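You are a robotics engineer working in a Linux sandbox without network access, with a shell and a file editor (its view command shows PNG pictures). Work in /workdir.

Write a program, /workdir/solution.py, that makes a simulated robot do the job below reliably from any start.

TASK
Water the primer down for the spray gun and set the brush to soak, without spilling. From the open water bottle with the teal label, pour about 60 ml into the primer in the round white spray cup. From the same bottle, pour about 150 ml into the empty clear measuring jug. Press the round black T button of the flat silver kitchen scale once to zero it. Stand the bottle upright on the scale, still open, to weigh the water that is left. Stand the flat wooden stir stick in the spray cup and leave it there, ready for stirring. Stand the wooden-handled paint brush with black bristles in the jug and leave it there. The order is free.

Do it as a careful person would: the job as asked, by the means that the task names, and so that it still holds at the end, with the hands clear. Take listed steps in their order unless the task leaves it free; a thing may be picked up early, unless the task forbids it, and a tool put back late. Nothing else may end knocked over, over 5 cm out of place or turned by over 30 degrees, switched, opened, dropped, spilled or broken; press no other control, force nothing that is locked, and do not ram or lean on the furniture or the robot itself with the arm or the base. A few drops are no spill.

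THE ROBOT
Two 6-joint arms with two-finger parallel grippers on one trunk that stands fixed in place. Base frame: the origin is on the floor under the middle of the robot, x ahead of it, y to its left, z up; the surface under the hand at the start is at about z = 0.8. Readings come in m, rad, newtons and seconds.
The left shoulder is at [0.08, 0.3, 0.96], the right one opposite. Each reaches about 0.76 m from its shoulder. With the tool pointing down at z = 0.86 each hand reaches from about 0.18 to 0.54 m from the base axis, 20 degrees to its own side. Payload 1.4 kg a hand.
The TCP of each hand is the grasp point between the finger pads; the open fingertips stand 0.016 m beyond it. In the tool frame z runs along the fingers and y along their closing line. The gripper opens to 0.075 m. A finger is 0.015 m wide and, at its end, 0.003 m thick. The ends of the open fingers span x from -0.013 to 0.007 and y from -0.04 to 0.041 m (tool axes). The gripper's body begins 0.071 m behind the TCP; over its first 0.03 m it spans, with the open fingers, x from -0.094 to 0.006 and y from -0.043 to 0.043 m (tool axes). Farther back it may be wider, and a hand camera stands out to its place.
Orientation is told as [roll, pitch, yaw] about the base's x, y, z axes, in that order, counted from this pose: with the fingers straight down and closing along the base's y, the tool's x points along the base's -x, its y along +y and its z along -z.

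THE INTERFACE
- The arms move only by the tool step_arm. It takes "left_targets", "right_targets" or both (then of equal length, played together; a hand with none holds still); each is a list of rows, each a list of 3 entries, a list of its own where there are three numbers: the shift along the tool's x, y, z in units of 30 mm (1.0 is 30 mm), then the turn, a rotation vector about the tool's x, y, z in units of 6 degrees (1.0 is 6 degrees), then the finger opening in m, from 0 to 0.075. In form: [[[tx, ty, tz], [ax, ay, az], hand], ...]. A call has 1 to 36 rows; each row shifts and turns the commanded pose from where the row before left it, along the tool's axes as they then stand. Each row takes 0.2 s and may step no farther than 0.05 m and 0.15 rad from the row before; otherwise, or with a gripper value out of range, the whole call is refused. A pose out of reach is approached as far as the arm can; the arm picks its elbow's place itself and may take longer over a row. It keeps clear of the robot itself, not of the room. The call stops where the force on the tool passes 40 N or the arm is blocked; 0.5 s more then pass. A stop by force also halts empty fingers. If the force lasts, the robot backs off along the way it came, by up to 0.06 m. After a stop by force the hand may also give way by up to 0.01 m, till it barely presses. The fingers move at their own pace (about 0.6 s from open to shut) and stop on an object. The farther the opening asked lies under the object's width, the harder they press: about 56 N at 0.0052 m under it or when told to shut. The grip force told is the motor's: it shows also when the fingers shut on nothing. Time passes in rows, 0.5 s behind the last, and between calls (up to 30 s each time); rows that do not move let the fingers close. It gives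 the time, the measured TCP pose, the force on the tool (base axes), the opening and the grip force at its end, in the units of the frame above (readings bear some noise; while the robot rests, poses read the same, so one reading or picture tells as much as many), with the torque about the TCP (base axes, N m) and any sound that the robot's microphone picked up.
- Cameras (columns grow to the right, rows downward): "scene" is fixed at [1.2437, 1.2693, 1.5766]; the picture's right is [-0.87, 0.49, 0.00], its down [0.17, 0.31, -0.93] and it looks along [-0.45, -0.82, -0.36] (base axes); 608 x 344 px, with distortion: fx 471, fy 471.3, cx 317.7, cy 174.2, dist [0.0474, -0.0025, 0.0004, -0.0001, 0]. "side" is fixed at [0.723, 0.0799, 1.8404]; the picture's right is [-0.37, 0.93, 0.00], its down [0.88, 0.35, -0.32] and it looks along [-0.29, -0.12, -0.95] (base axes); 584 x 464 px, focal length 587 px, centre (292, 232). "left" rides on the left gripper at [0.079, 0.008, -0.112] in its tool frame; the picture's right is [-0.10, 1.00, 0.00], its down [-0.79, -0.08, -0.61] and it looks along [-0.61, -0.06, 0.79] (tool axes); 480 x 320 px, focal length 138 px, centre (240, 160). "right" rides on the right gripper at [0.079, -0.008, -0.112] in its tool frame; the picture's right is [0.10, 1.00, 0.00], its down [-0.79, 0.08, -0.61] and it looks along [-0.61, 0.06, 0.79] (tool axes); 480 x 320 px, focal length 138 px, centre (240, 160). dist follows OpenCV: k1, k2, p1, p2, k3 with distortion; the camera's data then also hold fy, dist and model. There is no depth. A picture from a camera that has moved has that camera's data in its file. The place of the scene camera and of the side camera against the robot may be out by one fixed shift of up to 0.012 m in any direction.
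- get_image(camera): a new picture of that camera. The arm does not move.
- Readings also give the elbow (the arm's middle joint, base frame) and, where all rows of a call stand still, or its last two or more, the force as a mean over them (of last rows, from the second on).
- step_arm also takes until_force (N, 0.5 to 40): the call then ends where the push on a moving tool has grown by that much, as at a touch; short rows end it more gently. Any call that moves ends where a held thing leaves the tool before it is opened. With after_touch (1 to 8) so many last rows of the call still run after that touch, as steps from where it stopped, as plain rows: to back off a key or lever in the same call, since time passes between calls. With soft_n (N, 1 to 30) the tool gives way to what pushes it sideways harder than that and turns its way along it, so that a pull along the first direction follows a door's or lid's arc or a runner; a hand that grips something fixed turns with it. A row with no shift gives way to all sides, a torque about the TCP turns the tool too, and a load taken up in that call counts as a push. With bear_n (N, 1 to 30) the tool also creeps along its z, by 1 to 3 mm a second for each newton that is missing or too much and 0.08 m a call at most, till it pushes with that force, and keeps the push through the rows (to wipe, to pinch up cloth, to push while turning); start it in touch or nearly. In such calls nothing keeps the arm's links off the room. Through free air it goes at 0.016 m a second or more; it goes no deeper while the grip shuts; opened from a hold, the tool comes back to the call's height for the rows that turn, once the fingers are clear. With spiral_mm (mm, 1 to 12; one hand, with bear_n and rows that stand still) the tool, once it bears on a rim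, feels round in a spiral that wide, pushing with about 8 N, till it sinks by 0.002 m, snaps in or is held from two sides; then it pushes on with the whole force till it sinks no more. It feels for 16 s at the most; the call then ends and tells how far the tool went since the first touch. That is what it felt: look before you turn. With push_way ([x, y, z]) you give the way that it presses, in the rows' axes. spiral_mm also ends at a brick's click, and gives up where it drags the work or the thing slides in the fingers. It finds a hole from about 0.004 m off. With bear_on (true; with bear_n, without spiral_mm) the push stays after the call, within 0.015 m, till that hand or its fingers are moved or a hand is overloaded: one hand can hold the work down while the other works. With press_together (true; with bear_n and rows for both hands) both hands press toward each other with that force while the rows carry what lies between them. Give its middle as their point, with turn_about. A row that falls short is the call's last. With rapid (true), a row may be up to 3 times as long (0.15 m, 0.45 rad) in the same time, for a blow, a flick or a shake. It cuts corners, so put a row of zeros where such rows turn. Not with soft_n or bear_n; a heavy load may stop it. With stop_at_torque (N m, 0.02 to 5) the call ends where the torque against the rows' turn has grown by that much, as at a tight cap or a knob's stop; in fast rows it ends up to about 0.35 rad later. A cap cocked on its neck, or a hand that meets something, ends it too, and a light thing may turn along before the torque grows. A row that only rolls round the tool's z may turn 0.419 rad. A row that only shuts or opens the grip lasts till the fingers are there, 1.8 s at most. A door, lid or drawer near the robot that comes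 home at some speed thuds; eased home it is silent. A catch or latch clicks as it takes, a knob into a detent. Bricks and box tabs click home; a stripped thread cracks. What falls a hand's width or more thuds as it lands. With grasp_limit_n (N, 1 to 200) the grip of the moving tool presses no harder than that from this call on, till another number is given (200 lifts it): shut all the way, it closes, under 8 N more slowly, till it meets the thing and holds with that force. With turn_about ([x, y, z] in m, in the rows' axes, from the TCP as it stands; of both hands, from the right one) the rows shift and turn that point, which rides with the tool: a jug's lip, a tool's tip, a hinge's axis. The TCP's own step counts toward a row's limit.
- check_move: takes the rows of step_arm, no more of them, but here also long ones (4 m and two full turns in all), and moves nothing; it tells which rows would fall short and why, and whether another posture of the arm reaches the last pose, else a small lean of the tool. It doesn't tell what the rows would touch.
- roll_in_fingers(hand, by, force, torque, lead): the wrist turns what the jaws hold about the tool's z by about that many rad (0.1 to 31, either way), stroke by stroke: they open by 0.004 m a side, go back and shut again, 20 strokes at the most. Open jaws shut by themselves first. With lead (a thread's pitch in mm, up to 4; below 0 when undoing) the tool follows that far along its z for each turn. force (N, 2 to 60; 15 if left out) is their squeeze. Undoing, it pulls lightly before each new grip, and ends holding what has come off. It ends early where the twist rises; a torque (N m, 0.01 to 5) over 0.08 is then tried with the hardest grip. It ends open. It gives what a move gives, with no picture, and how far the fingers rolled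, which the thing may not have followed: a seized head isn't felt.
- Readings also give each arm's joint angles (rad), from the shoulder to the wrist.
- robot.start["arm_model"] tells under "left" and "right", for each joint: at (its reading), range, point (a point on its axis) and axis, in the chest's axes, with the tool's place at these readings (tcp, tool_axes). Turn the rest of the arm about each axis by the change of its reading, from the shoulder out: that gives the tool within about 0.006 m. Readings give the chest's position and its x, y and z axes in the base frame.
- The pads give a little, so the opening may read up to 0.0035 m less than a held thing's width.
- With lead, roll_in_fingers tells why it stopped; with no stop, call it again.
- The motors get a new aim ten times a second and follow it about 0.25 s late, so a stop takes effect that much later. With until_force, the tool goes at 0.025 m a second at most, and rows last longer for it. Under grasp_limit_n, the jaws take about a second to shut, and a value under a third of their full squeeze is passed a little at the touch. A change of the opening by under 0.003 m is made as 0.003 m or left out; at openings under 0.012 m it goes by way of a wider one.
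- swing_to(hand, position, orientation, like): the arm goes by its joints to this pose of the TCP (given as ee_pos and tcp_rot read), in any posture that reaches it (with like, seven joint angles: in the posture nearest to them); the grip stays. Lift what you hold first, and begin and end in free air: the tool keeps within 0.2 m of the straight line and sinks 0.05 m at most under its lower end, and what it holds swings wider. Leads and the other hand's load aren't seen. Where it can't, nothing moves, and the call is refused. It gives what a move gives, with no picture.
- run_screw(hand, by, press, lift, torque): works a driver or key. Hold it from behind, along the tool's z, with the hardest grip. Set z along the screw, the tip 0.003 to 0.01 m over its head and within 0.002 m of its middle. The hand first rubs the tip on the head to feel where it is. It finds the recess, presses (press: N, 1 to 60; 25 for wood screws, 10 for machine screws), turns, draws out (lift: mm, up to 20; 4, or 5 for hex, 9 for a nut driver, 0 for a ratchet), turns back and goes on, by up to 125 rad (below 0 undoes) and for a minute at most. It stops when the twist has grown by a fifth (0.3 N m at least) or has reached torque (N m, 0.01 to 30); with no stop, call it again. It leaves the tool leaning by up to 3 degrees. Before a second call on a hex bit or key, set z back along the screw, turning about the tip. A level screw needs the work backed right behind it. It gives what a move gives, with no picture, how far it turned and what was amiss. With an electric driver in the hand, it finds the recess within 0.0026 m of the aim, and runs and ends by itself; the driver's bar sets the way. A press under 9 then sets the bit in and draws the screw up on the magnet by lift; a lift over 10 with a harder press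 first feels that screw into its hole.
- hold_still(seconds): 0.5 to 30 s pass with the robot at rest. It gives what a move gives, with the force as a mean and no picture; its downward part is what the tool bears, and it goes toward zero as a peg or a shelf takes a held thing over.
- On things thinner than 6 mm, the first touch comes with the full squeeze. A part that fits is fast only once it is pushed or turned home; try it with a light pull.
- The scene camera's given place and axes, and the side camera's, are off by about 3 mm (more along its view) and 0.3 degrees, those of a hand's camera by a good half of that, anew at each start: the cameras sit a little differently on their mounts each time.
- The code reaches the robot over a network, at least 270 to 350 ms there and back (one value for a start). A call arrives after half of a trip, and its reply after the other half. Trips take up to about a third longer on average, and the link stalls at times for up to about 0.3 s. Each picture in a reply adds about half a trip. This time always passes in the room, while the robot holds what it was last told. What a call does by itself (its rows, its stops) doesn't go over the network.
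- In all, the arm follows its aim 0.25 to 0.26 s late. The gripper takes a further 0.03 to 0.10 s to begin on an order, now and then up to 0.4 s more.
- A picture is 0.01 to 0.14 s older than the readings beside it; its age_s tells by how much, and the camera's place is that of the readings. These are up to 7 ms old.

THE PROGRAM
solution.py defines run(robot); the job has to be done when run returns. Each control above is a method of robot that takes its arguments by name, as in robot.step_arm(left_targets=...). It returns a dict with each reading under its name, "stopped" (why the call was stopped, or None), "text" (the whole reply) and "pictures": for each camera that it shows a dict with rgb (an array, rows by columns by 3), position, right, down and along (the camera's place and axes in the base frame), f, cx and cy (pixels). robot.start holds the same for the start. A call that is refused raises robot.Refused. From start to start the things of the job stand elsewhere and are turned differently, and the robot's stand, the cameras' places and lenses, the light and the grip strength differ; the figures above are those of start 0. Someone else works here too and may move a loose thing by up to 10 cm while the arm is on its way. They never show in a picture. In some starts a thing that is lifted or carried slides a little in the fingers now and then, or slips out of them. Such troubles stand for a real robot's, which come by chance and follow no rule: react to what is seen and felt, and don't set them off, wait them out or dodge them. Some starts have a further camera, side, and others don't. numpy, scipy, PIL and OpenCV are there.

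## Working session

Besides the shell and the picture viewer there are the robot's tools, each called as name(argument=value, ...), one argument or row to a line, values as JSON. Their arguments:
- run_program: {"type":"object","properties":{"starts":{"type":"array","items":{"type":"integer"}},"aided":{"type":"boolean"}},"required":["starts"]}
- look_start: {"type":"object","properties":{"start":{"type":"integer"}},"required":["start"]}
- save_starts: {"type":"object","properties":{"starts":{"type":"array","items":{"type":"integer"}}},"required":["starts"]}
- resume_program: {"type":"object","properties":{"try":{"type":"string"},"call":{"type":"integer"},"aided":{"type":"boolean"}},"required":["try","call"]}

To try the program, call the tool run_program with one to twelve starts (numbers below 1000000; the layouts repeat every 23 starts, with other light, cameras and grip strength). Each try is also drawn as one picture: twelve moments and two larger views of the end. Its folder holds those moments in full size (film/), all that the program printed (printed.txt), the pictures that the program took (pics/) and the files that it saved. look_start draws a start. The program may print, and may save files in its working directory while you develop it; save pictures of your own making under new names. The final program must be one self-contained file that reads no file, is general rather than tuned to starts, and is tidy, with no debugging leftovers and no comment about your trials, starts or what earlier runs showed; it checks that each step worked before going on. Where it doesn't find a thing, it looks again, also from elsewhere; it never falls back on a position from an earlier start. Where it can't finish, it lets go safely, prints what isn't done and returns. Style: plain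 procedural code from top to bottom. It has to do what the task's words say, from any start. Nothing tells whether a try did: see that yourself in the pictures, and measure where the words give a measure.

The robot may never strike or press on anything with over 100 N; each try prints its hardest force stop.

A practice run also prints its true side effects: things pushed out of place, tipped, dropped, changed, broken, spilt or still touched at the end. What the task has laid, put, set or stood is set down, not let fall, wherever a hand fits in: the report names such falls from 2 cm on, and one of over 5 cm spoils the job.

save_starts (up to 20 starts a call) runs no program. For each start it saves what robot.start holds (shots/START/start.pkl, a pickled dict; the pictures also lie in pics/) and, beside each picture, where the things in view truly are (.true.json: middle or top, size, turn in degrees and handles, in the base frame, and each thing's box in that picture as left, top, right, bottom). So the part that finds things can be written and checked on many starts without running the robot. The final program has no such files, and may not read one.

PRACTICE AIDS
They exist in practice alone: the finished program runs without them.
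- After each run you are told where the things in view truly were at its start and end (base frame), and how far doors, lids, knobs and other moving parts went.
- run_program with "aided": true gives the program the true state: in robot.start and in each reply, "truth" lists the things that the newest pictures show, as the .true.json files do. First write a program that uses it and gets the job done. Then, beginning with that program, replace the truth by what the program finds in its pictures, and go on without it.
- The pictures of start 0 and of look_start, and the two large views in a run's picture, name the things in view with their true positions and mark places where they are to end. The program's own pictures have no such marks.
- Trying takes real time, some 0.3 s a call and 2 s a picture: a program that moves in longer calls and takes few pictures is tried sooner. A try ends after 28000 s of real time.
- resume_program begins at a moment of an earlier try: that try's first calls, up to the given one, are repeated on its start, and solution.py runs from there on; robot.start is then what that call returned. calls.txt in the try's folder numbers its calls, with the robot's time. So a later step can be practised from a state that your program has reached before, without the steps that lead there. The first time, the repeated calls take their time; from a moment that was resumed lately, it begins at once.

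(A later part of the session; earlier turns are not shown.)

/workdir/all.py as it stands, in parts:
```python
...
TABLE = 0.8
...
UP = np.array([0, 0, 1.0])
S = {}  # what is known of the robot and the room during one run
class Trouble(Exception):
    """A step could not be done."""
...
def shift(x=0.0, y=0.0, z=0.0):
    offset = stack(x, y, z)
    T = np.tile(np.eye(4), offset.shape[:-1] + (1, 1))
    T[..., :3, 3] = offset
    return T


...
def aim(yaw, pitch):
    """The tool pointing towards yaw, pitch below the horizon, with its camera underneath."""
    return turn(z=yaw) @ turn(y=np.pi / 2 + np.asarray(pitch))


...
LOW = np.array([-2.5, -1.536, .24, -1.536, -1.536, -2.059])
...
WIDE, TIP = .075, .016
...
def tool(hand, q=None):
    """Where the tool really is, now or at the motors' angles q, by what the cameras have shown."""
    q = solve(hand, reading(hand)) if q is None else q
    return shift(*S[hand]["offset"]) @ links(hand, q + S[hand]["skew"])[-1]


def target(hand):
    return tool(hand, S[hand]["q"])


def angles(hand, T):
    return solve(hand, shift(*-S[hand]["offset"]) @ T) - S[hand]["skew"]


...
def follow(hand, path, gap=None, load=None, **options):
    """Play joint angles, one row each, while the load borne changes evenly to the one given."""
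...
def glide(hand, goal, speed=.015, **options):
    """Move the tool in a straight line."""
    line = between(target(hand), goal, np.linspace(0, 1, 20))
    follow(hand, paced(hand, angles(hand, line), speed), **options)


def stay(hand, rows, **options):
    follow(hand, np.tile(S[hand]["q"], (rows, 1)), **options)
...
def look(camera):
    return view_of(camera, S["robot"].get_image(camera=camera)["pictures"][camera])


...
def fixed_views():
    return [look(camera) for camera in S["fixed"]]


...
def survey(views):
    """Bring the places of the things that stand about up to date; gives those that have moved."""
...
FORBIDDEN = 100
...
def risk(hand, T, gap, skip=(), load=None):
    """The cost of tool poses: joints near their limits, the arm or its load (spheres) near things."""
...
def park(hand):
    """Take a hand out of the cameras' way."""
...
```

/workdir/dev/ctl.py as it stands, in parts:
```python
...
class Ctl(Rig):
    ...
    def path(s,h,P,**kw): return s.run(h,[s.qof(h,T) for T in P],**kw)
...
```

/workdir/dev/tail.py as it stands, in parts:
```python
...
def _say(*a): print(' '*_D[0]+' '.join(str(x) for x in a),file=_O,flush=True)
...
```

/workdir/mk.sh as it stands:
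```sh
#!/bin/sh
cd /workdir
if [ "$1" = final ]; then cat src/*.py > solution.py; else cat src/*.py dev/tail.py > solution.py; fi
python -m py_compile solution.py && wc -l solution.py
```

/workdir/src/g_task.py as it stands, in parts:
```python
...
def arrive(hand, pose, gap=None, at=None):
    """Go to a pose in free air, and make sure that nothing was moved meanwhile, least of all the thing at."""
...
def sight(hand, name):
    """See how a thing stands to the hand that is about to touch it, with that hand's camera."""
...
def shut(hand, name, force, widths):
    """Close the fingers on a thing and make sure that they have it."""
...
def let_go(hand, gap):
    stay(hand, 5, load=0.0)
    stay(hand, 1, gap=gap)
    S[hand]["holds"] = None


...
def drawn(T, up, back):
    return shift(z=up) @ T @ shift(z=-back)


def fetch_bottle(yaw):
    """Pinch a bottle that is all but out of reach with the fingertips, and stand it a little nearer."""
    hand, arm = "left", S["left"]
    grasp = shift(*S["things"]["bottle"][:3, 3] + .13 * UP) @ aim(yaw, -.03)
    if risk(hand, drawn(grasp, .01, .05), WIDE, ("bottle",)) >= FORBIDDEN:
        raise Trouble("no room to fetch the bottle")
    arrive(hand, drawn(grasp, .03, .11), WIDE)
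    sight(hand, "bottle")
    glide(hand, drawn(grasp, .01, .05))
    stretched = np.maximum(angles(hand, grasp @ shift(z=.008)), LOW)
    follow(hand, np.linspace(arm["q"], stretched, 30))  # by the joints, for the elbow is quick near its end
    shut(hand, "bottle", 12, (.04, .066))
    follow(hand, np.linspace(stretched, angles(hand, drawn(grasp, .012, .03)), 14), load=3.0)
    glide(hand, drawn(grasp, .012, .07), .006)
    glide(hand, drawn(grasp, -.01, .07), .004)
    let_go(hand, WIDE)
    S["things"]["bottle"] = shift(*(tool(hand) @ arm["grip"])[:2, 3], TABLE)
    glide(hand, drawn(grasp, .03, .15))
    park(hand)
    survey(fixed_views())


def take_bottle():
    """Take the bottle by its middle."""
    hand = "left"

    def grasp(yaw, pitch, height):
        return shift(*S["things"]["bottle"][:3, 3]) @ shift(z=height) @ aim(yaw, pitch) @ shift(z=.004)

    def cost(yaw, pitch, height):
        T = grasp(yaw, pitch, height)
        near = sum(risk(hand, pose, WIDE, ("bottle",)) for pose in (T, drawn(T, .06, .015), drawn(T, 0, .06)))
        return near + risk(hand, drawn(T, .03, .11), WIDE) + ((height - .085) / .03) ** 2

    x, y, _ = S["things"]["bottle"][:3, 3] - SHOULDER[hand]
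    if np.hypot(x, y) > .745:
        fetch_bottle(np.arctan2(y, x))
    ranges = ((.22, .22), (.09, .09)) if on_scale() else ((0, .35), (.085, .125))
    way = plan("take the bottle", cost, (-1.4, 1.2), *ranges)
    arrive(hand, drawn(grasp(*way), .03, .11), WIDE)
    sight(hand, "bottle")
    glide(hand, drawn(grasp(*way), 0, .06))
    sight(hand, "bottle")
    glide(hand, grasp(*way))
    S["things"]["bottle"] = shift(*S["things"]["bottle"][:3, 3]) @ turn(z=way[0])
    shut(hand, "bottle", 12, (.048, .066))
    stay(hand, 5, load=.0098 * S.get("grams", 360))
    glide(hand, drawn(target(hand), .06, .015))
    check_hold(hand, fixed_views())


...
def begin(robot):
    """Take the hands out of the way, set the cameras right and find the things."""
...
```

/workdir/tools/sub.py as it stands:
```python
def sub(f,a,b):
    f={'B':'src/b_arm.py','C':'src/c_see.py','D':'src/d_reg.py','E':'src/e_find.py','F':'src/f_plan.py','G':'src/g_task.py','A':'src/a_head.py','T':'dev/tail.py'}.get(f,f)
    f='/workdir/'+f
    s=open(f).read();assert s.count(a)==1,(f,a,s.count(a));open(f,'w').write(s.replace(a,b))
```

```bash
cd /workdir && cat src/f_plan.py src/e_find.py src/d_reg.py
```

```text
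# ---------------------------------------------------------------- keeping clear

def distance_table(profile):
    """The distance from a round thing, for each millimetre of radius and height."""
    radius, z = np.mgrid[:300, :400] / 1000
    inside = (z <= profile[-1, 0]) & (radius <= np.interp(z, *profile.T))
    return (distance_transform_edt(~inside) - distance_transform_edt(inside)) / 1000


TABLES = {name: distance_table(PROFILE[name]) for name in ROUND}
# A vessel with all the room that a flat thing may take while it leans in it.
FILLED = {"jug": distance_table(np.vstack([PROFILE["jug"], [[.17, .085], [.225, .06]]])),
          "cup": distance_table(np.vstack([PROFILE["cup"], [[.28, .1], [.31, .06]]]))}
COLLAR = distance_table(np.array([[.135, .098], [.137, .07], [.145, .07]]))  # where the jug's handle may be
HALF = {"scale": (.085, .11), "stick": (.1525, .014), "brush": (.11, .0255)}


def room(name, spheres, table=None):
    """How far the nearest of some spheres stays from a thing."""
    x, y, z = np.moveaxis(carry(inv(S["things"][name]), spheres[..., :3]), -1, 0)
    if name in ROUND:
        if table is None:
            table = FILLED[name] if name in S["filled"].values() else TABLES[name]
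        gaps = table[np.minimum(1000 * np.hypot(x, y), 299).astype(int), np.clip(1000 * z, 0, 399).astype(int)]
    else:
        middle = THICK[name] / 2
        gaps = norm(np.maximum(stack(abs(x) - HALF[name][0], abs(y) - HALF[name][1], abs(z - middle) - middle), 0))
    return (gaps - spheres[..., 3]).min(-1)


def filling(name):
    """Spheres that fill a thing that can be carried."""
    place, radius = PROFILE[name].T
    along = np.linspace(place[0] + .7 * radius[0], place[-1] - .7 * radius[-1], 12)
    size = np.interp(along, place, radius)
    return stack(0, 0, along, size) if name in ROUND else stack(along, 0, THICK[name] / 2, size)


FORBIDDEN = 100


def crowding(spare):
    """A cost that is zero above 1 and forbidding below 0."""
    return np.maximum(1 - spare, 0) ** 2 + FORBIDDEN * (spare < 0) * (1 - spare)


def nearness(spheres, skip):
    """The cost of spheres that come near the bench or the things on it, other than those in skip."""
    gaps = [room(name, spheres) for name in S["things"] if name not in skip]
    if "bench" not in skip:
        gaps.append((spheres[..., 2] - spheres[..., 3]).min(-1) - TABLE)
    cost = 4 * crowding((np.array(gaps) - .002) / .03).sum(0)
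    if "jug" in S["things"] and "jug" not in skip:
        cost = cost + 2 * np.maximum(1 - room("jug", spheres, COLLAR) / .02, 0) ** 2
    return cost


def risk(hand, T, gap, skip=(), load=None):
    """The cost of tool poses: joints near their limits, the arm or its load (spheres) near things."""
    spheres = body(hand, T, gap)
    if load is not None:
        spheres = np.concatenate([spheres, placed(T, load)], -2)
    q = np.stack([angles(hand, T), solve(hand, shift(*-S["origin"]) @ T)])  # as the motors and as the links lie
    spare = np.minimum(q - LOW, HIGH - q) / (.2, .2, .6, .2, .2, .2)
    spare[..., 2] *= abs(spare[..., 2])  # the reach to spare goes with the square of the elbow's bend
    spare = np.minimum(spare[0] - (.03, .03, .22, .03, .03, .03), spare[1] - .15)
    return 3 * crowding(spare).sum(-1) + nearness(spheres, skip)


def cheapest(cost, *ranges, count=250):
    """The values within their ranges that cost least, by a narrowing random search, and that cost."""
    rng, (low, high) = np.random.default_rng(0), np.transpose(ranges)
    tries = np.vstack([(low + high) / 2, rng.uniform(low, high, (2 * count, len(low)))])
    for width in (.15, .1, .06, .035, .02, 0):
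        costs = cost(*tries.T)
        elite = tries[np.argsort(costs)[:8]]
        tries = elite[np.arange(count) % 8] + rng.normal(size=(count, len(low))) * width * (high - low)
        tries = np.vstack([elite[:1], np.clip(tries, low, high)])
    return elite[0], costs.min()


def plan(what, cost, *ranges, **options):
    values, least = cheapest(cost, *ranges, **options)
    if least >= FORBIDDEN:
        raise Trouble("no room to " + what)
    return values


def load_of(hand):
    """The spheres of what a hand holds, in the tool's frame."""
    return placed(S[hand]["grip"], filling(S[hand]["holds"])) if S[hand]["holds"] else None


def tilt_of(T):
    return np.arccos(np.clip(T[..., 2, 2], -1, 1))


def travel(hand, goal, gap=None):
    """Go through free air to a pose, bending the way round what stands in it."""
    arm = S[hand]
    start, end, part = arm["q"], angles(hand, goal), np.linspace(0, 1, 21)[:, None]
    waves = np.sin(np.pi * part * (1, 2, 3)) / (1, 2, 4)

    def ways(*bends):
        return start + part * (end - start) + waves @ stack(*bends).reshape(-1, 3, 6)

    def cost(*bends):
        T = tool(hand, ways(*bends))
        total = risk(hand, T[:, 1:-1], arm["gap"], (arm["holds"],), load_of(hand)).sum(1)
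        if arm["holds"] == "bottle":
            tilt = tilt_of(T @ arm["grip"])
            below = placed(T[:, 1:-1] @ arm["grip"], np.array([[0, 0, 0, .026]]))  # room for it to slide
            total += np.minimum(nearness(below, ("bottle",)), 4).sum(1)
            total += crowding((np.maximum(tilt[:, 0], tilt[:, -1]) - tilt.max(1)) / .1 + 1)
        return total + (stack(*bends) ** 2).sum(-1)

    bends = np.zeros(18)
    if cost(*bends[:, None])[0] > .3:
        bends = plan("move the arm", cost, *18 * [(-.6, .6)], count=120)
    follow(hand, paced(hand, ways(*bends)[0], .025 if arm["holds"] else .04), gap)


def park(hand):
    """Take a hand out of the cameras' way."""
    arm, side = S[hand], 1 if hand == "left" else -1
    if arm["holds"]:
        pose = shift(.45, side * .45, 1.1) @ aim(side * .4, .2)
    else:
        pose = shift(.29, side * .45, 1.05) @ aim(side * .6, 1.0)
    if norm(untwist(inv(pose) @ tool(hand))) < .1:
        return
    travel(hand, pose)
    command = arm["command"]
    S["last"] = S["robot"].swing_to(
        hand=hand, position=command[:3, 3].tolist(), like=list(S["last"][hand + "_joint angles"]),
        orientation=Rotation.from_matrix((command @ DOWN)[:3, :3]).as_euler("xyz").tolist())


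def back_off(hand):
    """Draw a hand clear of what it was working at: an empty one backwards, a laden one upwards."""
    arm, start = S[hand], target(hand)

    def pose(back, up):
        return shift(z=up) @ start @ shift(z=-back)

    def cost(back, up):
        part = np.linspace(.25, 1, 4)[:, None]
        T = pose(part * back, part * up)
        return risk(hand, T, arm["gap"], (arm["holds"],), load_of(hand)).sum(0) + 10 * (back + up)

    way, _ = cheapest(cost, (0, 0 if arm["holds"] else .1), (0, .2))
    if way.sum() > .005:
        glide(hand, pose(*way))


# ---------------------------------------------------------------- finding the things

SURE = {"scale": .45, "bottle": .3, "cup": .36, "jug": .22, "stick": .6, "brush": .42}  # least match


def holder(name):
    return next((hand for hand in HANDS if S[hand]["holds"] == name), None)


def fixed_views():
    return [look(camera) for camera in S["fixed"]]


def over_scale(T, middle, half):
    """Whether a pose lies over a rectangle of the scale."""
    return "scale" in S["things"] and (abs((inv(S["things"]["scale"]) @ T)[:2, 3] - middle) < half).all()


def seek(views, name, near, radius):
    """Search for a thing within the arms' reach, if possible round a pose; gives its pose and match."""
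    found = (None, 0.0)
    allowed = np.min([norm(BENCH - SHOULDER[hand]) for hand in HANDS], 0) < (.84 if name in ROUND else .68)
    if near is not None:
        allowed &= norm(BENCH - near[:3, 3]) < radius
    for view in views:
        for guess in candidates(view, name, 3, allowed):
            if name == "bottle" and over_scale(guess, 0, HALF["scale"]):
                guess = shift(z=PAN[2]) @ guess
            pose, match, seen = fit(views, name, guess, on_bench(name, .005))
            if seen > 30 and match > found[1]:
                found = (pose, match)
        if found[1] > SURE[name]:
            break
    return found


def survey(views):
    """Bring the places of the things that stand about up to date; gives those that have moved."""
    moved = []
    for name in SURE:
        if name in S["filled"] or holder(name):
            continue
        known, match = S["things"].get(name), 0.0
        if known is not None:
            pose, match, seen = fit(views, name, known, on_bench(name, .004))
            if seen < 40:
                S["match"][name] = 0.0
                continue
        if match < max(SURE[name], .88 * S["match"].get(name, 0)):
            other, better = seek(views, name, known, .16)
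            if better > max(SURE[name], match + .04):
                pose, match = other, better
        S["match"][name] = match
        if match >= SURE[name]:
            S["things"][name] = pose
            if known is None or norm(pose[:3, 3] - known[:3, 3]) > .018:
                moved.append(name)
    return moved


# The display's signs as pen strokes: x and y by turns, in half millimetres, 22 to a digit.
STROKES = {
    "0": [11, 2, 5, 4, 4, 13, 6, 23, 11, 25, 16, 23, 18, 13, 17, 4, 11, 2],
    "1": [5, 6, 11, 2, 13, 2, 12, 25, 5, 25, 19, 25],
    "2": [4, 6, 6, 3, 11, 2, 16, 3, 17, 8, 16, 12, 7, 19, 3, 25, 19, 25],
    "3": [4, 5, 7, 3, 11, 2, 16, 3, 18, 7, 14, 13, 9, 13, 14, 13, 18, 18, 18, 23, 11, 25, 6, 24, 4, 21],
    "4": [15, 25, 16, 2, 14, 2, 1, 19, 20, 19],
    "5": [17, 2, 5, 2, 5, 13, 11, 11, 17, 13, 19, 18, 16, 24, 11, 25, 6, 24, 4, 22],
    "6": [17, 4, 12, 2, 6, 4, 3, 13, 5, 23, 11, 25, 17, 23, 18, 17, 15, 12, 11, 12, 5, 14],
    "7": [4, 2, 18, 2, 12, 12, 10, 18, 9, 25],
    "8": [11, 13, 6, 11, 4, 6, 7, 2, 15, 3, 18, 6, 16, 11, 5, 15, 3, 21, 6, 24, 11, 26, 17, 24, 18, 20, 17, 15, 11, 13],
    "9": [4, 23, 10, 25, 16, 23, 19, 14, 16, 4, 11, 2, 5, 4, 4, 10, 6, 15, 11, 16, 17, 12],
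    "g": [30, 11, 21, 8, 16, 10, 14, 17, 17, 24, 23, 25, 30, 21, 29, 8, 29, 28, 28, 32, 22, 34, 16, 32],
}


def numeral(grams):
    """How the scale's display shows a number of grams, at a quarter of a millimetre a pixel."""
    image, text = np.zeros((88, 216), np.float32), f"{grams}g"
    zoom = 2.03 if grams > 99 else 2.2
    for place, sign in enumerate(text):
        points = np.reshape(STROKES[sign], (-1, 2)) + (22 * place - 11 * len(text) - 6, -18)
        cv2.polylines(image, [np.int32(8 * (zoom * points + (106, 44)))], False, 1, 7, shift=3)
    return -blur(image, 3)


def read_display(view, scale):
    """The grams on the display of the scale at this pose, or None where they are not plain."""
    x, y = np.meshgrid(np.arange(-.04, .04, .00025), np.arange(.018, -.018, -.00025))
    grey = sample(view["rgb"], pixels(view, carry(scale, stack(x, y, 0) + DISPLAY))).mean(2).astype(np.float32)
    grey /= blur(cv2.dilate(grey, np.ones((25, 25))), 6) + 1
    numerals = [numeral(grams) for grams in range(600)]
    best = max(numerals, key=lambda image: cv2.matchTemplate(grey, image, cv2.TM_CCOEFF_NORMED).max())
    column, row = cv2.minMaxLoc(cv2.matchTemplate(grey, best, cv2.TM_CCOEFF_NORMED))[3]
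    try:
        _, warp = cv2.findTransformECC(best, grey, np.float32([[1, 0, column], [0, 1, row]]), cv2.MOTION_AFFINE)
    except cv2.error:
        return None
    text = cv2.warpAffine(grey, warp, best.shape[::-1], flags=cv2.INTER_LINEAR | cv2.WARP_INVERSE_MAP)
    matches = np.array([np.corrcoef(text.ravel(), image.ravel())[0, 1] for image in numerals])
    grams = int(matches.argmax())
    rival = matches[abs(np.arange(600) - grams) > 3].max()
    return grams if matches[grams] > max(.88, rival + .008) else None


# ---------------------------------------------------------------- setting the cameras right

def view_of(camera, picture):
    """A picture with its camera's corrected pose and the robot as it stands."""
    T = shift(*picture["position"])
    T[:3, :3] = Rotation.from_matrix(stack(picture["right"], picture["down"], picture["along"])).as_matrix()
    correction = tool(camera) @ inv(reading(camera)) if camera in HANDS else S["fixed"][camera]
    robot = np.vstack([body(hand, tool(hand), opening(hand)) for hand in HANDS])
    loads = [placed(tool(hand), load_of(hand)) for hand in HANDS if S[hand]["holds"]]
    return {**picture, "T": correction @ T, "robot": robot, "loads": loads}


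def look(camera):
    return view_of(camera, S["robot"].get_image(camera=camera)["pictures"][camera])


def flatten(view, T):
    """The bench's brightness as a camera at T shows it, and where that is of use."""
    grey = view["rgb"].astype(np.float32).mean(2)
    if "plain" not in view:
        rows, columns = np.mgrid[2:len(grey):4, 2:len(grey.T):4]
        far = 3 * stack((columns - view["cx"]) / view["f"], (rows - view["cy"]) / view["f"], 1)
        free = ~hidden(view, carry(view["T"], far.reshape(-1, 3))).reshape(rows.shape)
        free = cv2.erode(cv2.resize(free.astype(np.uint8), grey.shape[::-1]), np.ones((9, 9)))
        lit = (grey > np.median(grey) / 3) & (grey < 252)
        view["plain"] = cv2.erode(free * lit, np.ones((3, 3)), borderValue=0)
    uv, depth = pixels(view, BENCH, T), (BENCH - T[:3, 3]) @ T[:3, 2]
    sharp = depth ** 2 < .008 * view["f"] * (T[2, 3] - TABLE)
    return sample(blur(np.log(grey + 8), .5), uv), (sample(view["plain"], uv) * sharp).astype(np.float32)


def pattern(brightness, use, sigma):
    """The bench's grain at one scale, evened out for contrast."""
    def mean(image, width):
        return blur(image * use, width) / (blur(use, width) + 1e-4)
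    band = mean(brightness, sigma) - mean(brightness, 3 * sigma)
    return np.clip(band / np.sqrt(mean(band ** 2, 5 * sigma) + .006 ** 2), -1.6, 1.6) * use


def register(view, pivot, reach, swing):
    """The correction that lays a picture's bench on the reference picture's, and how well it does.

    The camera may be shifted by about reach and turned about pivot by about swing.
    """
    rng, spread = np.random.default_rng(0), np.repeat([reach, swing], 3)
    best, match = np.zeros(6), 0.0

    def correction(d):
        return shift(*pivot) @ twist(d * spread) @ shift(*-pivot)

    for sigma in (3, 2, 1.2):
        T = correction(best) @ view["T"]
        brightness, use = flatten(view, T)
        shared = np.flatnonzero(use * S["bench"][1])
        if len(shared) < 1500:
            return np.eye(4), 0.0
        odds = 1 / norm(BENCH.reshape(-1, 3)[shared] - T[:3, 3])
        chosen = rng.choice(shared, min(len(shared) // 2, 8000), replace=False, p=odds / odds.sum())
        points, seen = BENCH.reshape(-1, 3)[chosen], pattern(brightness, use, sigma)
        known = pattern(*S["bench"], sigma).ravel()[chosen]

        def shown(d, count=None):
            rays = carry(T @ inv(correction(d) @ view["T"]), points[:count]) - T[:3, 3]
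            spots = T[:2, 3] + rays[..., :2] * (TABLE - T[2, 3]) / np.minimum(rays[..., 2:], -1e-3)
            return sample(seen, (spots - BENCH[0, 0, :2]) / CELL)

        starts, results = best[None], []
        if sigma == 3:
            starts = rng.normal(0, .7, (3000, 6))
            starts = starts[np.argsort(shown(starts, 700) @ -known[:700])[:6]]
        nudge = np.diag(np.repeat([.0005, .002], 3) / spread)
        for d in starts:
            for _ in range(10):
                values = shown(d + np.vstack([np.zeros(6), nudge, -nudge]))
                miss, slope = values[0] - known, (values[1:7] - values[7:]) / (2 * nudge.diagonal()[:, None])
                weighted = slope * (values[0] != 0) / (1 + (miss / .7) ** 2) ** 2 * .12 / sigma ** 2
                d = d - np.linalg.solve(weighted @ slope.T + np.eye(6), 1.5 * weighted @ miss + d)
            results.append((values[0] @ known / (norm(values[0]) * norm(known) + 1e-9), d))
        match, best = max(results, key=lambda result: result[0])
    return correction(best), match


def calibrate(hand, view, read):
    """Learn from a hand's picture of the bench how its wrist and its place differ from the reading, read."""
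    arm, q = S[hand], solve(hand, read)
    T = tool(hand, q)
    correction, match = register(view, T[:3, 3], *((.007, .012) if arm["sure"] else (.008, .07)))
    if match > (.3 if arm["sure"] else .17):
        T, view["T"] = correction @ T, correction @ view["T"]
        view["robot"] = placed(correction, view["robot"])
        bend, side, roll = Rotation.from_matrix((inv(links(hand, q)[1]) @ T)[:3, :3]).as_euler("YXZ")
        arm["skew"] = np.r_[q[:3], bend - CROOK, -side, roll] - q
        arm["offset"], arm["sure"] = (T - links(hand, q + arm["skew"])[-1])[:3, 3], True
```

```bash
cd /workdir && cat dev/tail.py dev/resume.py; cat tools/c12.py; cat tools/dry.py
```

```text
# ================= development logging only =================
import pickle as _pk, os as _os, time as _time, traceback as _tb, copy as _copy
_NAME={'bottle':'water bottle','cup':'spray cup','jug':'measuring jug','scale':'kitchen scale','stick':'stir stick','brush':'paint brush'}
_L=[];_TR={};_O=open('out.txt','w');_T0=_time.time();_D=[0]
np.set_printoptions(linewidth=200,suppress=True,precision=3)
def _say(*a): print(' '*_D[0]+' '.join(str(x) for x in a),file=_O,flush=True)
def _snap(): return _copy.deepcopy({k:v for k,v in S.items() if k not in('robot','bench','last')})
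class _Robot:
    Refused=Exception
    def __init__(s,r):
        s.r=r;s.Refused=r.Refused;s.start=r.start
        if _os.path.exists('/workdir/dev/noside'): s.start={**r.start,'pictures':{k:v for k,v in r.start['pictures'].items() if k!='side'}}
        s.note('start',{},r.start)
    def note(s,k,kw,r):
        for t in r.get('truth',[]): _TR[t['name']]=t
        _L.append({**r,'tag':k,'kw':{a:b for a,b in kw.items() if 'targets' not in a},'S':_snap(),'read':{a:b for a,b in S.get('last',r).items() if a not in('pictures','truth')},'tr':dict(_TR)})
        x=[l for l in r['text'].split('\n') if l and not l.startswith(('t:','left_','right_','chest','left joints allow','right joints allow','taken'))]
        if x and k!='start': _say('!',len(_L)-1,x)
        return r
    def __getattr__(s,k): return lambda **kw:s.note(k,kw,getattr(s.r,k)(**kw))
def _mm(v): return (np.asarray(v)*1e3).round().astype(int)
def _wrap(name,after=None,indent=False):
    f=globals()[name]
    def g(*a,**k):
        if indent: _say(f'> {name}',*[x if isinstance(x,str) else round(x,3) for x in a if isinstance(x,(str,float))],f'#{len(_L)} t={S.get("last",{}).get("t")} real={_time.time()-_T0:.0f}');_D[0]+=1
        try: r=f(*a,**k)
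        except Trouble as e:
            if indent: _say('TROUBLE',e)
            raise
        finally:
            if indent: _D[0]-=1
        if after: after(r,*a,**k)
        return r
    globals()[name]=g
def _cen(name,P): return carry(P,[(0,0,{'bottle':.1,'cup':.06,'jug':.073}.get(name) or THICK[name]/2)])[0]
def _fit(r,views,name,guess,spread,frame=None):
    if _Q: _Q[-1].append((name,r));return
    o=f'fit {name} {"+".join(str(v["cam"]) for v in views)} q={r[1]:.2f} w={r[2]:.0f} moved {_mm(_cen(name,r[0])-_cen(name,guess))} {(untwist(inv(guess)@r[0])[3:]/DEG).round(1)}'
    t=_TR.get(_NAME[name])
    if t: o+=f' | vs truth {_mm(_cen(name,r[0])-t["centre"])} tilt {tilt_of(r[0])/DEG:.1f}/{t["tilt"]}'
    _say(o)
_Q=[]
_wrap('fit',_fit)
_survey=survey
def survey(views):
    _Q.append([])
    try: r=_survey(views)
    finally: F=_Q.pop()
    o='survey'
    for n in SURE:
        f=[x[1] for x in F if x[0]==n]
        if f:
            o+=f' {n[:3]} {f[0][1]:.2f}/{f[0][2]:.0f}'+(f'>{max(x[1] for x in f):.2f}' if len(f)>1 else '')
            t=_TR.get(_NAME[n])
            if t and n in S['things'] and n!='jug': o+=str(_mm(_cen(n,S['things'][n])-t['centre'])[:2])
    _say(o,r or '');return r
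def _v(r,camera,picture): r['cam']=f'{camera}{len(_L)-1}'
_wrap('view_of',_v)
_wrap('calibrate',lambda r,h,*a:_say('cal',h,r,_mm(S[h]['offset']),(S[h]['skew'][3:]/DEG).round(1),f'q={_R[0]:.2f}'))
_R=[0]
_wrap('register',lambda r,*a:_R.__setitem__(0,r[1]))
_wrap('cheapest',lambda r,*a,**k:_say('plan',r[0].round(3) if len(r[0])<9 else 'bent',f'cost {r[1]:.2f}'))
def _fol(r,h,path,*a,**k):
    e=tool(h)@inv(target(h))
    _say(f'  {h[0]} #{len(_L)-1} n={len(path)} at',target(h)[:3,3].round(3),'err',_mm(tool(h)[:3,3]-target(h)[:3,3]),(untwist(e)[3:]/DEG).round(1),'op',opening(h),S['last'][h+'_gripper_force'],'F',S['last'][h+'_contact_force'])
_wrap('follow',_fol)
_wrap('read_display',lambda r,*a:_say('display',r))
_wrap('weigh',lambda r,*a:_say('WEIGH',S['grams'],S['poured'],'bias',round(S.get('bias',0)/DEG,2)))
_wrap('pour',lambda r,*a:_say('POURED',S['pouring']))
if _os.path.exists('/workdir/dev/dry'): zero_scale=share_water=lambda:None
if _os.path.exists('/workdir/dev/wet'): stand_in=lambda *a:None
for _n in ('begin','zero_scale','read_scale','take_bottle','fetch_bottle','stand_bottle','pour','pick','take_flat','stand_in','park','recover','seek','lay','put_back'):
    if _n in globals(): _wrap(_n,indent=_n!='seek')
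_run=run
def run(robot):
    try: _run(_Robot(robot));fixed_views()
    except Exception: _say(_tb.format_exc());print(_tb.format_exc()[-300:])
    finally:
        _say('END',S.get('poured'),S.get('grams'),'t',S['last']['t'],'real',round(_time.time()-_T0),'calls',len(_L));pass
        _pk.dump(_L,open('log.pkl','wb'))
def _restore(robot,name,i):
    import glob
    L=_pk.load(open(glob.glob(f'/workdir/runs/{name}*/log.pkl')[0],'rb'))
    r=next(r for r in L if r['tag']=='get_image');S.clear();S.update(_copy.deepcopy(r['S']));S['last']=r['read']
    c=list(r['pictures'])[0];v=view_of(c,r['pictures'][c]);b=flatten(v,v['T'])
    S.update(_copy.deepcopy(L[i]['S']));S.update(bench=b,robot=robot,last=robot.start);return L
if _os.path.exists('/workdir/dev/resume.py'): exec(open('/workdir/dev/resume.py').read())
def _run(robot):
    L=_restore(robot,'022_start2313',23)
    S['left']=_copy.deepcopy(L[23]['S']['left']);S['things']=_copy.deepcopy(L[24]['S']['things']);S['left']['offset']=L[24]['S']['left']['offset'].copy()
    arm=S['left'];hand='left'
    x,y,z=S['things']['bottle'][:3,3]
    def grasp(short): return shift(x,y,z+.15)@aim(-.164,-.12)@shift(z=-short)
    glide(hand,grasp(.035));look('side')
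    for e in (.65,.5,.38,.24):
        q=arm['q'];d=q[2]-e
        follow(hand,np.linspace(q,q+(0,d/2,-d,d/2,0,0),10)[1:]);look('side')
        for k in range(5 if e>.3 else 10):
            stay(hand,1 if k<7 else 6);look('side')
    for k in range(8):
        S['last']=robot.step_arm(left_targets=[[[0,0,.002/.03],[0,0,0],.075]]*(2 if k<5 else 8));look('side')
from env import *
L=load(sys.argv[1]);tm=None
for i,r in enumerate(L[:-2]):
    if r['tag']=='get_image' and r['kw']['camera']=='side':
        v=at(L,i);T=tool('left');k=4
        g=cv2.resize(v['rgb'].mean(2).astype(np.float32),None,fx=k,fy=k,interpolation=cv2.INTER_CUBIC);g=np.log(np.maximum(g,1)+5)
        p=(pixels(v,carry(T,[(-.04,0,-.05)]))[0]+.5)*k
        if tm is None: tm=cv2.getRectSubPix(g,(200,160),tuple(map(float,p)))
        s=cv2.getRectSubPix(g,(200+200,160+200),tuple(map(float,p)));m=cv2.matchTemplate(s,tm,cv2.TM_CCOEFF_NORMED);_,q,_,loc=cv2.minMaxLoc(m)
        d=np.array(loc)-100;ax=np.diff(pixels(v,carry(T,[(-.04,0,-.05),(-.04,0,-.04)])),axis=0)[0]*k/10
        e=d@ax/(ax@ax);R=r['read'];rad=norm(T[:2,3]-SHOULDER['left'][:2])*1e3
        print(i,R['t'],'cmd e %.2f'%solve('left',S['left']['command'])[2],np.array(R['left_joint angles'])[[1,3,4]],'z %.3f'%T[2,3],'model r %.1f dev %.1f true %.1f q%.2f'%(rad,e,rad+e,q),'short' if 'short' in R['text'] else '')
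# kinematic dry run of the whole job on true layouts
from env import *
import traceback
log=[];cur=['']
def fake_follow(hand,path,gap=None,load=None,**o):
    if (path<LOW-.02).any() or (path>HIGH+.02).any(): raise Trouble('reach '+str(path.min(0).round(2))+str(path.max(0).round(2)))
    a=S[hand];a['q']=path[-1];a['gap']=a['gap'] if gap is None else gap
    Q=np.stack([path,solve(hand,shift(*-S['origin'])@tool(hand,path))]).reshape(-1,6);M.append(np.minimum(Q-LOW,HIGH-Q).min(0))
    T=links(hand,path[-1])[-1];a['command']=T
    T=shift(z=max(0,TABLE-(tool(hand,path[-1])@(0,0,TIP,1))[2]))@T
    S['last']={**S['last'],hand+'_ee_pos':T[:3,3],hand+'_tcp_rot':Rotation.from_matrix((T@DOWN)[:3,:3]).as_euler('xyz'),'text':'click',hand+'_opening':a['gap'] or W[0]}
W=[.055];g=[0];M=[]
class R:
    Refused=KeyError
    def swing_to(s,**k): return S['last']
    def hold_still(s,**k): return S['last']
_ch=cheapest
def ch(cost,*r,**k):
    v,c=_ch(cost,*r,**k);log.append((sys._getframe(1).f_code.co_name if sys._getframe(1).f_code.co_name!='plan' else sys._getframe(2).f_code.co_name,v,c));return v,c
_shut=shut
def sh(hand,name,force,widths): W[0]=np.mean(widths);_shut(hand,name,force,widths)
G.update(follow=fake_follow,cheapest=ch,shut=sh,look=lambda c:{},fixed_views=lambda:[],survey=lambda v:[],sight=lambda *a:None,check_hold=lambda *a:None,seek=lambda *a:(None,0),
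  fit=lambda *a:(None,),read_display=lambda *a:round(g[0]))
_pour=pour
def po(v):
    _pour(v)
    if S['pouring']: g[0]-=round(S['pouring'][1])
G['pour']=po
verbose='-v' in sys.argv
for s in [int(x) for x in sys.argv[1:] if x[0]!='-']:
    _,things=ready(s);S.update(things=things,robot=R(),clicked=False,poured=dict.fromkeys(WANTED,0),pouring=None,bias=0.,match=dict.fromkeys(NAME,1));g[0]=346;log.clear();M.clear();t0=time.time();o=''
    if '-f' in sys.argv: things['bottle']=things['scale']@shift(*PAN)
    for h in HANDS: G['glide'](h,shift(z=.1)@target(h),.03);G['park'](h)
    for f in (G['zero_scale'],G['share_water'],lambda:G['stand_in']('stick','cup'),lambda:G['stand_in']('brush','jug'))[2*('-f' in sys.argv):]:
        try: f()
        except Trouble as e: o+=f' TROUBLE {e} in {[x.name for x in traceback.extract_tb(sys.exc_info()[2])][-4:-1]}';[S[h].update(holds=None) for h in HANDS];[G['adopt'](h) for h in HANDS]
    if verbose:
        for n,v,c in log: print('  ',n,v.round(3) if len(v)<9 else '',round(c,2))
    K={};k=0
    while k<len(log):
        n=log[k][0];m={'best_hold':2,'best_move':4}.get(n,1);j=min(range(k,k+m),key=lambda j:log[j][2]);K.setdefault(n,[]).append(log[j][2])
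        if n=='best_move': o+=f' mv{j-k}{log[j][1].round(2)}'
        if n=='take_bottle' and len(K[n])==1 and log[j][2]>.5: o+=f' bot{log[j][1].round(3)}'
        k+=m
    print(s,s%23,' '.join(f'{n[:9]}:{max(c):.1f}' if n[:4]!='best' else f'{n[5:]}:{np.round(c,1)}' for n,c in K.items() if n not in('read_scale',)),'min',np.min(M,0)[2:].round(2),o,f'{time.time()-t0:.0f}s',flush=True)
```

```bash
cd /workdir/tools && python c12.py 029 2>&1 | tail -42; grep -v '^ *fit' ../runs/029*/out.txt | tail -22
```

```text
2 61.6 cmd e 0.95 [ 1.232  0.955 -0.675] z 0.947 model r 734.9 dev 0.0 true 734.9 q1.00 
4 64.8 cmd e 0.64 [ 1.384  0.654 -0.527] z 0.943 model r 756.3 dev -4.1 true 752.2 q0.91 
6 66.5 cmd e 0.64 [ 1.384  0.654 -0.527] z 0.944 model r 756.3 dev -4.1 true 752.2 q0.91 
8 68.2 cmd e 0.64 [ 1.384  0.654 -0.527] z 0.944 model r 756.3 dev -4.1 true 752.2 q0.91 
10 69.8 cmd e 0.64 [ 1.384  0.654 -0.527] z 0.944 model r 756.3 dev -4.1 true 752.2 q0.91 
12 71.5 cmd e 0.64 [ 1.384  0.654 -0.527] z 0.943 model r 756.3 dev -4.1 true 752.2 q0.91 
14 73.2 cmd e 0.64 [ 1.384  0.654 -0.527] z 0.943 model r 756.4 dev -4.1 true 752.3 q0.91 
16 76.6 cmd e 0.49 [ 1.487  0.49  -0.442] z 0.927 model r 762.8 dev -11.8 true 751.0 q0.88 
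18 78.2 cmd e 0.49 [ 1.492  0.483 -0.436] z 0.924 model r 762.5 dev -11.8 true 750.7 q0.88 
20 79.9 cmd e 0.49 [ 1.492  0.483 -0.436] z 0.924 model r 762.5 dev -11.8 true 750.7 q0.88 
22 81.5 cmd e 0.49 [ 1.492  0.483 -0.436] z 0.925 model r 762.6 dev -11.5 true 751.0 q0.88 
24 83.2 cmd e 0.49 [ 1.492  0.483 -0.436] z 0.925 model r 762.6 dev -11.5 true 751.0 q0.88 
26 84.8 cmd e 0.49 [ 1.492  0.483 -0.436] z 0.925 model r 762.6 dev -11.5 true 751.0 q0.88 
28 88.2 cmd e 0.37 [ 1.583  0.335 -0.344] z 0.907 model r 764.6 dev -17.7 true 746.9 q0.92 
30 89.8 cmd e 0.37 [ 1.564  0.346 -0.365] z 0.921 model r 765.5 dev -21.0 true 744.6 q0.90 
32 91.5 cmd e 0.37 [ 1.564  0.346 -0.365] z 0.921 model r 765.5 dev -21.4 true 744.2 q0.90 
34 93.2 cmd e 0.37 [ 1.564  0.346 -0.365] z 0.921 model r 765.5 dev -21.4 true 744.2 q0.90 
36 94.9 cmd e 0.37 [ 1.564  0.346 -0.365] z 0.921 model r 765.5 dev -21.4 true 744.2 q0.90 
38 96.6 cmd e 0.37 [ 1.562  0.347 -0.367] z 0.921 model r 765.5 dev -21.4 true 744.2 q0.90 
40 99.8 cmd e 0.24 [ 1.56   0.298 -0.356] z 0.946 model r 767.1 dev -6.6 true 760.5 q0.85 
42 101.5 cmd e 0.24 [ 1.566  0.298 -0.347] z 0.938 model r 767.0 dev 3.5 true 770.5 q0.88 
44 103.1 cmd e 0.24 [ 1.567  0.288 -0.346] z 0.943 model r 767.4 dev 4.4 true 771.8 q0.89 
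46 104.8 cmd e 0.24 [ 1.567  0.288 -0.346] z 0.943 model r 767.4 dev 4.8 true 772.2 q0.89 
48 106.5 cmd e 0.24 [ 1.567  0.288 -0.346] z 0.943 model r 767.4 dev 4.8 true 772.2 q0.89 
50 108.1 cmd e 0.24 [ 1.567  0.286 -0.346] z 0.943 model r 767.4 dev 4.8 true 772.2 q0.89 
52 109.7 cmd e 0.24 [ 1.567  0.286 -0.346] z 0.943 model r 767.4 dev 4.8 true 772.2 q0.89 
54 111.3 cmd e 0.24 [ 1.569  0.286 -0.346] z 0.943 model r 767.4 dev 4.8 true 772.2 q0.89 
56 114.0 cmd e 0.24 [ 1.569  0.284 -0.344] z 0.943 model r 767.4 dev 4.8 true 772.2 q0.89 
58 116.7 cmd e 0.24 [ 1.569  0.284 -0.344] z 0.942 model r 767.4 dev 4.8 true 772.2 q0.89 
60 119.3 cmd e 0.24 [ 1.569  0.283 -0.344] z 0.942 model r 767.4 dev 4.8 true 772.2 q0.89 
62 121.1 cmd e 0.24 [ 1.571  0.283 -0.344] z 0.942 model r 767.4 dev 4.8 true 772.2 q0.89 
64 122.7 cmd e 0.24 [ 1.571  0.283 -0.344] z 0.942 model r 767.4 dev 4.8 true 772.2 q0.89 short
66 124.6 cmd e 0.24 [ 1.571  0.281 -0.344] z 0.942 model r 767.4 dev 4.8 true 772.2 q0.89 short
68 126.5 cmd e 0.24 [ 1.571  0.281 -0.344] z 0.942 model r 767.4 dev 4.8 true 772.2 q0.89 short
70 128.4 cmd e 0.24 [ 1.571  0.281 -0.344] z 0.942 model r 767.4 dev 4.8 true 772.2 q0.89 short
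72 130.2 cmd e 0.24 [ 1.573  0.281 -0.344] z 0.942 model r 767.4 dev 5.2 true 772.6 q0.89 short
74 132.1 cmd e 0.24 [ 1.616  0.262 -0.307] z 0.908 model r 765.0 dev 2.0 true 767.0 q0.87 short
76 133.9 cmd e 0.24 [ 1.571  0.278 -0.351] z 0.946 model r 767.5 dev 6.4 true 773.9 q0.85 short
  l #33 n=1 at [0.816 0.175 0.942] err [ -1   0 -20] [ 0.7  2.  -0.3] op 0.075 0.0 F [5.7, -0.1, -2.2]
  l #35 n=1 at [0.816 0.175 0.942] err [ -1   0 -20] [ 0.6  2.  -0.2] op 0.075 0.0 F [4.9, -1.0, -1.9]
  l #37 n=1 at [0.816 0.175 0.942] err [ -1   0 -20] [ 0.6  2.  -0.2] op 0.075 0.0 F [3.9, -0.4, -2.2]
  l #39 n=9 at [0.817 0.175 0.941] err [-1  0  5] [ 0.3 -0.4 -0.3] op 0.075 0.1 F [-4.7, 1.1, 2.1]
  l #41 n=1 at [0.817 0.175 0.941] err [-1  0 -3] [ 0.4  0.5 -0.2] op 0.075 0.1 F [-4.7, 1.9, 3.2]
  l #43 n=1 at [0.817 0.175 0.941] err [0 0 2] [ 0.4  0.  -0.2] op 0.075 0.2 F [-3.1, 0.7, 2.3]
  l #45 n=1 at [0.817 0.175 0.941] err [0 0 2] [ 0.4  0.  -0.3] op 0.075 0.1 F [-3.8, 1.1, 2.5]
  l #47 n=1 at [0.817 0.175 0.941] err [0 0 2] [ 0.3  0.  -0.2] op 0.075 0.0 F [-3.9, 0.2, 2.1]
  l #49 n=1 at [0.817 0.175 0.941] err [0 0 2] [ 0.4  0.  -0.3] op 0.075 0.1 F [-3.8, 0.6, 3.6]
  l #51 n=1 at [0.817 0.175 0.941] err [0 0 2] [ 0.4  0.  -0.3] op 0.075 0.0 F [-2.6, 0.6, 3.0]
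  l #53 n=1 at [0.817 0.175 0.941] err [0 0 2] [ 0.3  0.  -0.2] op 0.075 0.0 F [-3.6, 0.5, 2.1]
  l #55 n=6 at [0.817 0.175 0.941] err [0 0 2] [ 0.3  0.  -0.3] op 0.075 0.1 F [-2.2, 1.2, 3.3]
  l #57 n=6 at [0.817 0.175 0.941] err [0 0 2] [ 0.3  0.  -0.3] op 0.075 0.0 F [-3.0, 0.7, 2.9]
  l #59 n=6 at [0.817 0.175 0.941] err [0 0 2] [ 0.3  0.  -0.2] op 0.075 0.0 F [-2.8, 0.6, 2.6]
! 63 ['left hand out of reach, approached as far as the arm can: row 1 (row 1: the arm is stretched; short by 0.003 m and 0.0 rad)']
! 65 ['left hand out of reach, approached as far as the arm can: row 2 (row 2: the arm is stretched; short by 0.004 m and 0.0 rad)']
! 67 ['left hand out of reach, approached as far as the arm can: row 2 (row 2: the arm is stretched; short by 0.004 m and 0.0 rad)']
! 69 ['left hand out of reach, approached as far as the arm can: row 2 (row 2: the arm is stretched; short by 0.004 m and 0.0 rad)']
! 71 ['left hand out of reach, approached as far as the arm can: row 2 (row 2: the arm is stretched; short by 0.005 m and 0.0 rad)']
! 73 ['left hand out of reach, approached as far as the arm can: row 2 (row 2: the arm is stretched; short by 0.003 m and 0.0 rad)']
! 75 ['left hand out of reach, approached as far as the arm can: row 2 (row 2: the arm is stretched; short by 0.004 m and 0.0 rad)']
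END {'jug': 0, 'cup': 0} None t 133.9 real 129 calls 79
```

```bash
cd /workdir && grep -n -A12 '^PROFILE' src/c_see.py | cut -c1-170; python - <<'E'
import sys
sys.path.insert(0,'tools')
from sub import sub
s=open('src/g_task.py').read()
a=s.index('def fetch_bottle');b=s.index('def take_bottle')
new='''def fetch_bottle(yaw):
    """Pinch a bottle that is all but out of reach with the fingertips, and stand it a little nearer."""
    hand, arm = "left", S["left"]
    grasp = shift(*S["things"]["bottle"][:3, 3] + .14 * UP) @ aim(yaw, -.12)
    if risk(hand, drawn(grasp, 0, .05), WIDE, ("bottle",)) >= FORBIDDEN:
        raise Trouble("no room to fetch the bottle")
    arrive(hand, drawn(grasp, .03, .11), WIDE)
    sight(hand, "bottle")
    glide(hand, drawn(grasp, 0, .04))
    stretched = angles(hand, grasp)
    stretched[2] = LOW[2]
    follow(hand, np.linspace(arm["q"], stretched, 30))  # by the joints, for the elbow is quick near its end
    for count in range(8):  # the stretched arm takes its time to settle
        stay(hand, 3)
        if count > 1 and abs(tool(hand) - target(hand))[2, 3] < .008:
            break
    shut(hand, "bottle", 12, (.04, .066))
    raised = stretched - (0, .05, 0, 0, 0, 0)
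    follow(hand, np.linspace(stretched, raised, 10), load=.0098 * S.get("grams", 360))
    follow(hand, np.linspace(raised, angles(hand, drawn(grasp, .035, .075)), 24))
    glide(hand, drawn(grasp, 0, .075), .004)
    let_go(hand, WIDE)
    S["things"]["bottle"] = shift(*(tool(hand) @ arm["grip"])[:2, 3], TABLE)
    glide(hand, drawn(grasp, .03, .15))
    park(hand)
    survey(fixed_views())


'''
open('src/g_task.py','w').write(s[:a]+new+s[b:])
open('dev/resume.py','w').write('''
def _run(robot):
    begin(robot)
    f=follow
    def g(*a,**k):
        f(*a,**k)
        if sys._getframe(1).f_code.co_name in('fetch_bottle','stay'): look('side' if 'side' in S['fixed'] else 'scene');t=_TR.get('water bottle');_say('   truth',t and (t['centre'],t['tilt']))
    import sys
    globals()['follow']=g
    take_bottle()
''')
E
./mk.sh
```

```text
4:PROFILE = {
5-    "bottle": np.array([[0, .026], [.008, .0305], [.04, .0305], [.058, .028], [.076, .0305], [.125, .0305],
6-                        [.14, .030], [.155, .0268], [.17, .0195], [.181, .013], [.199, .013]]),
7-    "cup": np.array([[0, .048], [.006, .058], [.016, .0635], [.032, .0655], [.055, .0635], [.075, .058],
8-                     [.092, .050], [.105, .040], [.11, .038], [.119, .038]]),
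9-    "jug": np.array([[0, .047], [.004, .049], [.145, .059]]),
10-    "stick": np.array([[-.1525, .014], [-.125, .014], [-.09, .0105], [-.055, .014], [.017, .014], [.1525, .014]]),
11-    "brush": np.array([[-.11, .005], [-.1, .0125], [-.08, .015], [-.06, .013], [-.035, .0095], [-.02, .012],
12-                       [0, .02], [.014, .0245], [.052, .0255], [.11, .0255]]),
13-}
14-ROUND = ("bottle", "cup", "jug")
15-THICK = {"stick": .0035, "brush": .016, "scale": .018}
16-LABEL = (.075, .12)
1552 solution.py
```

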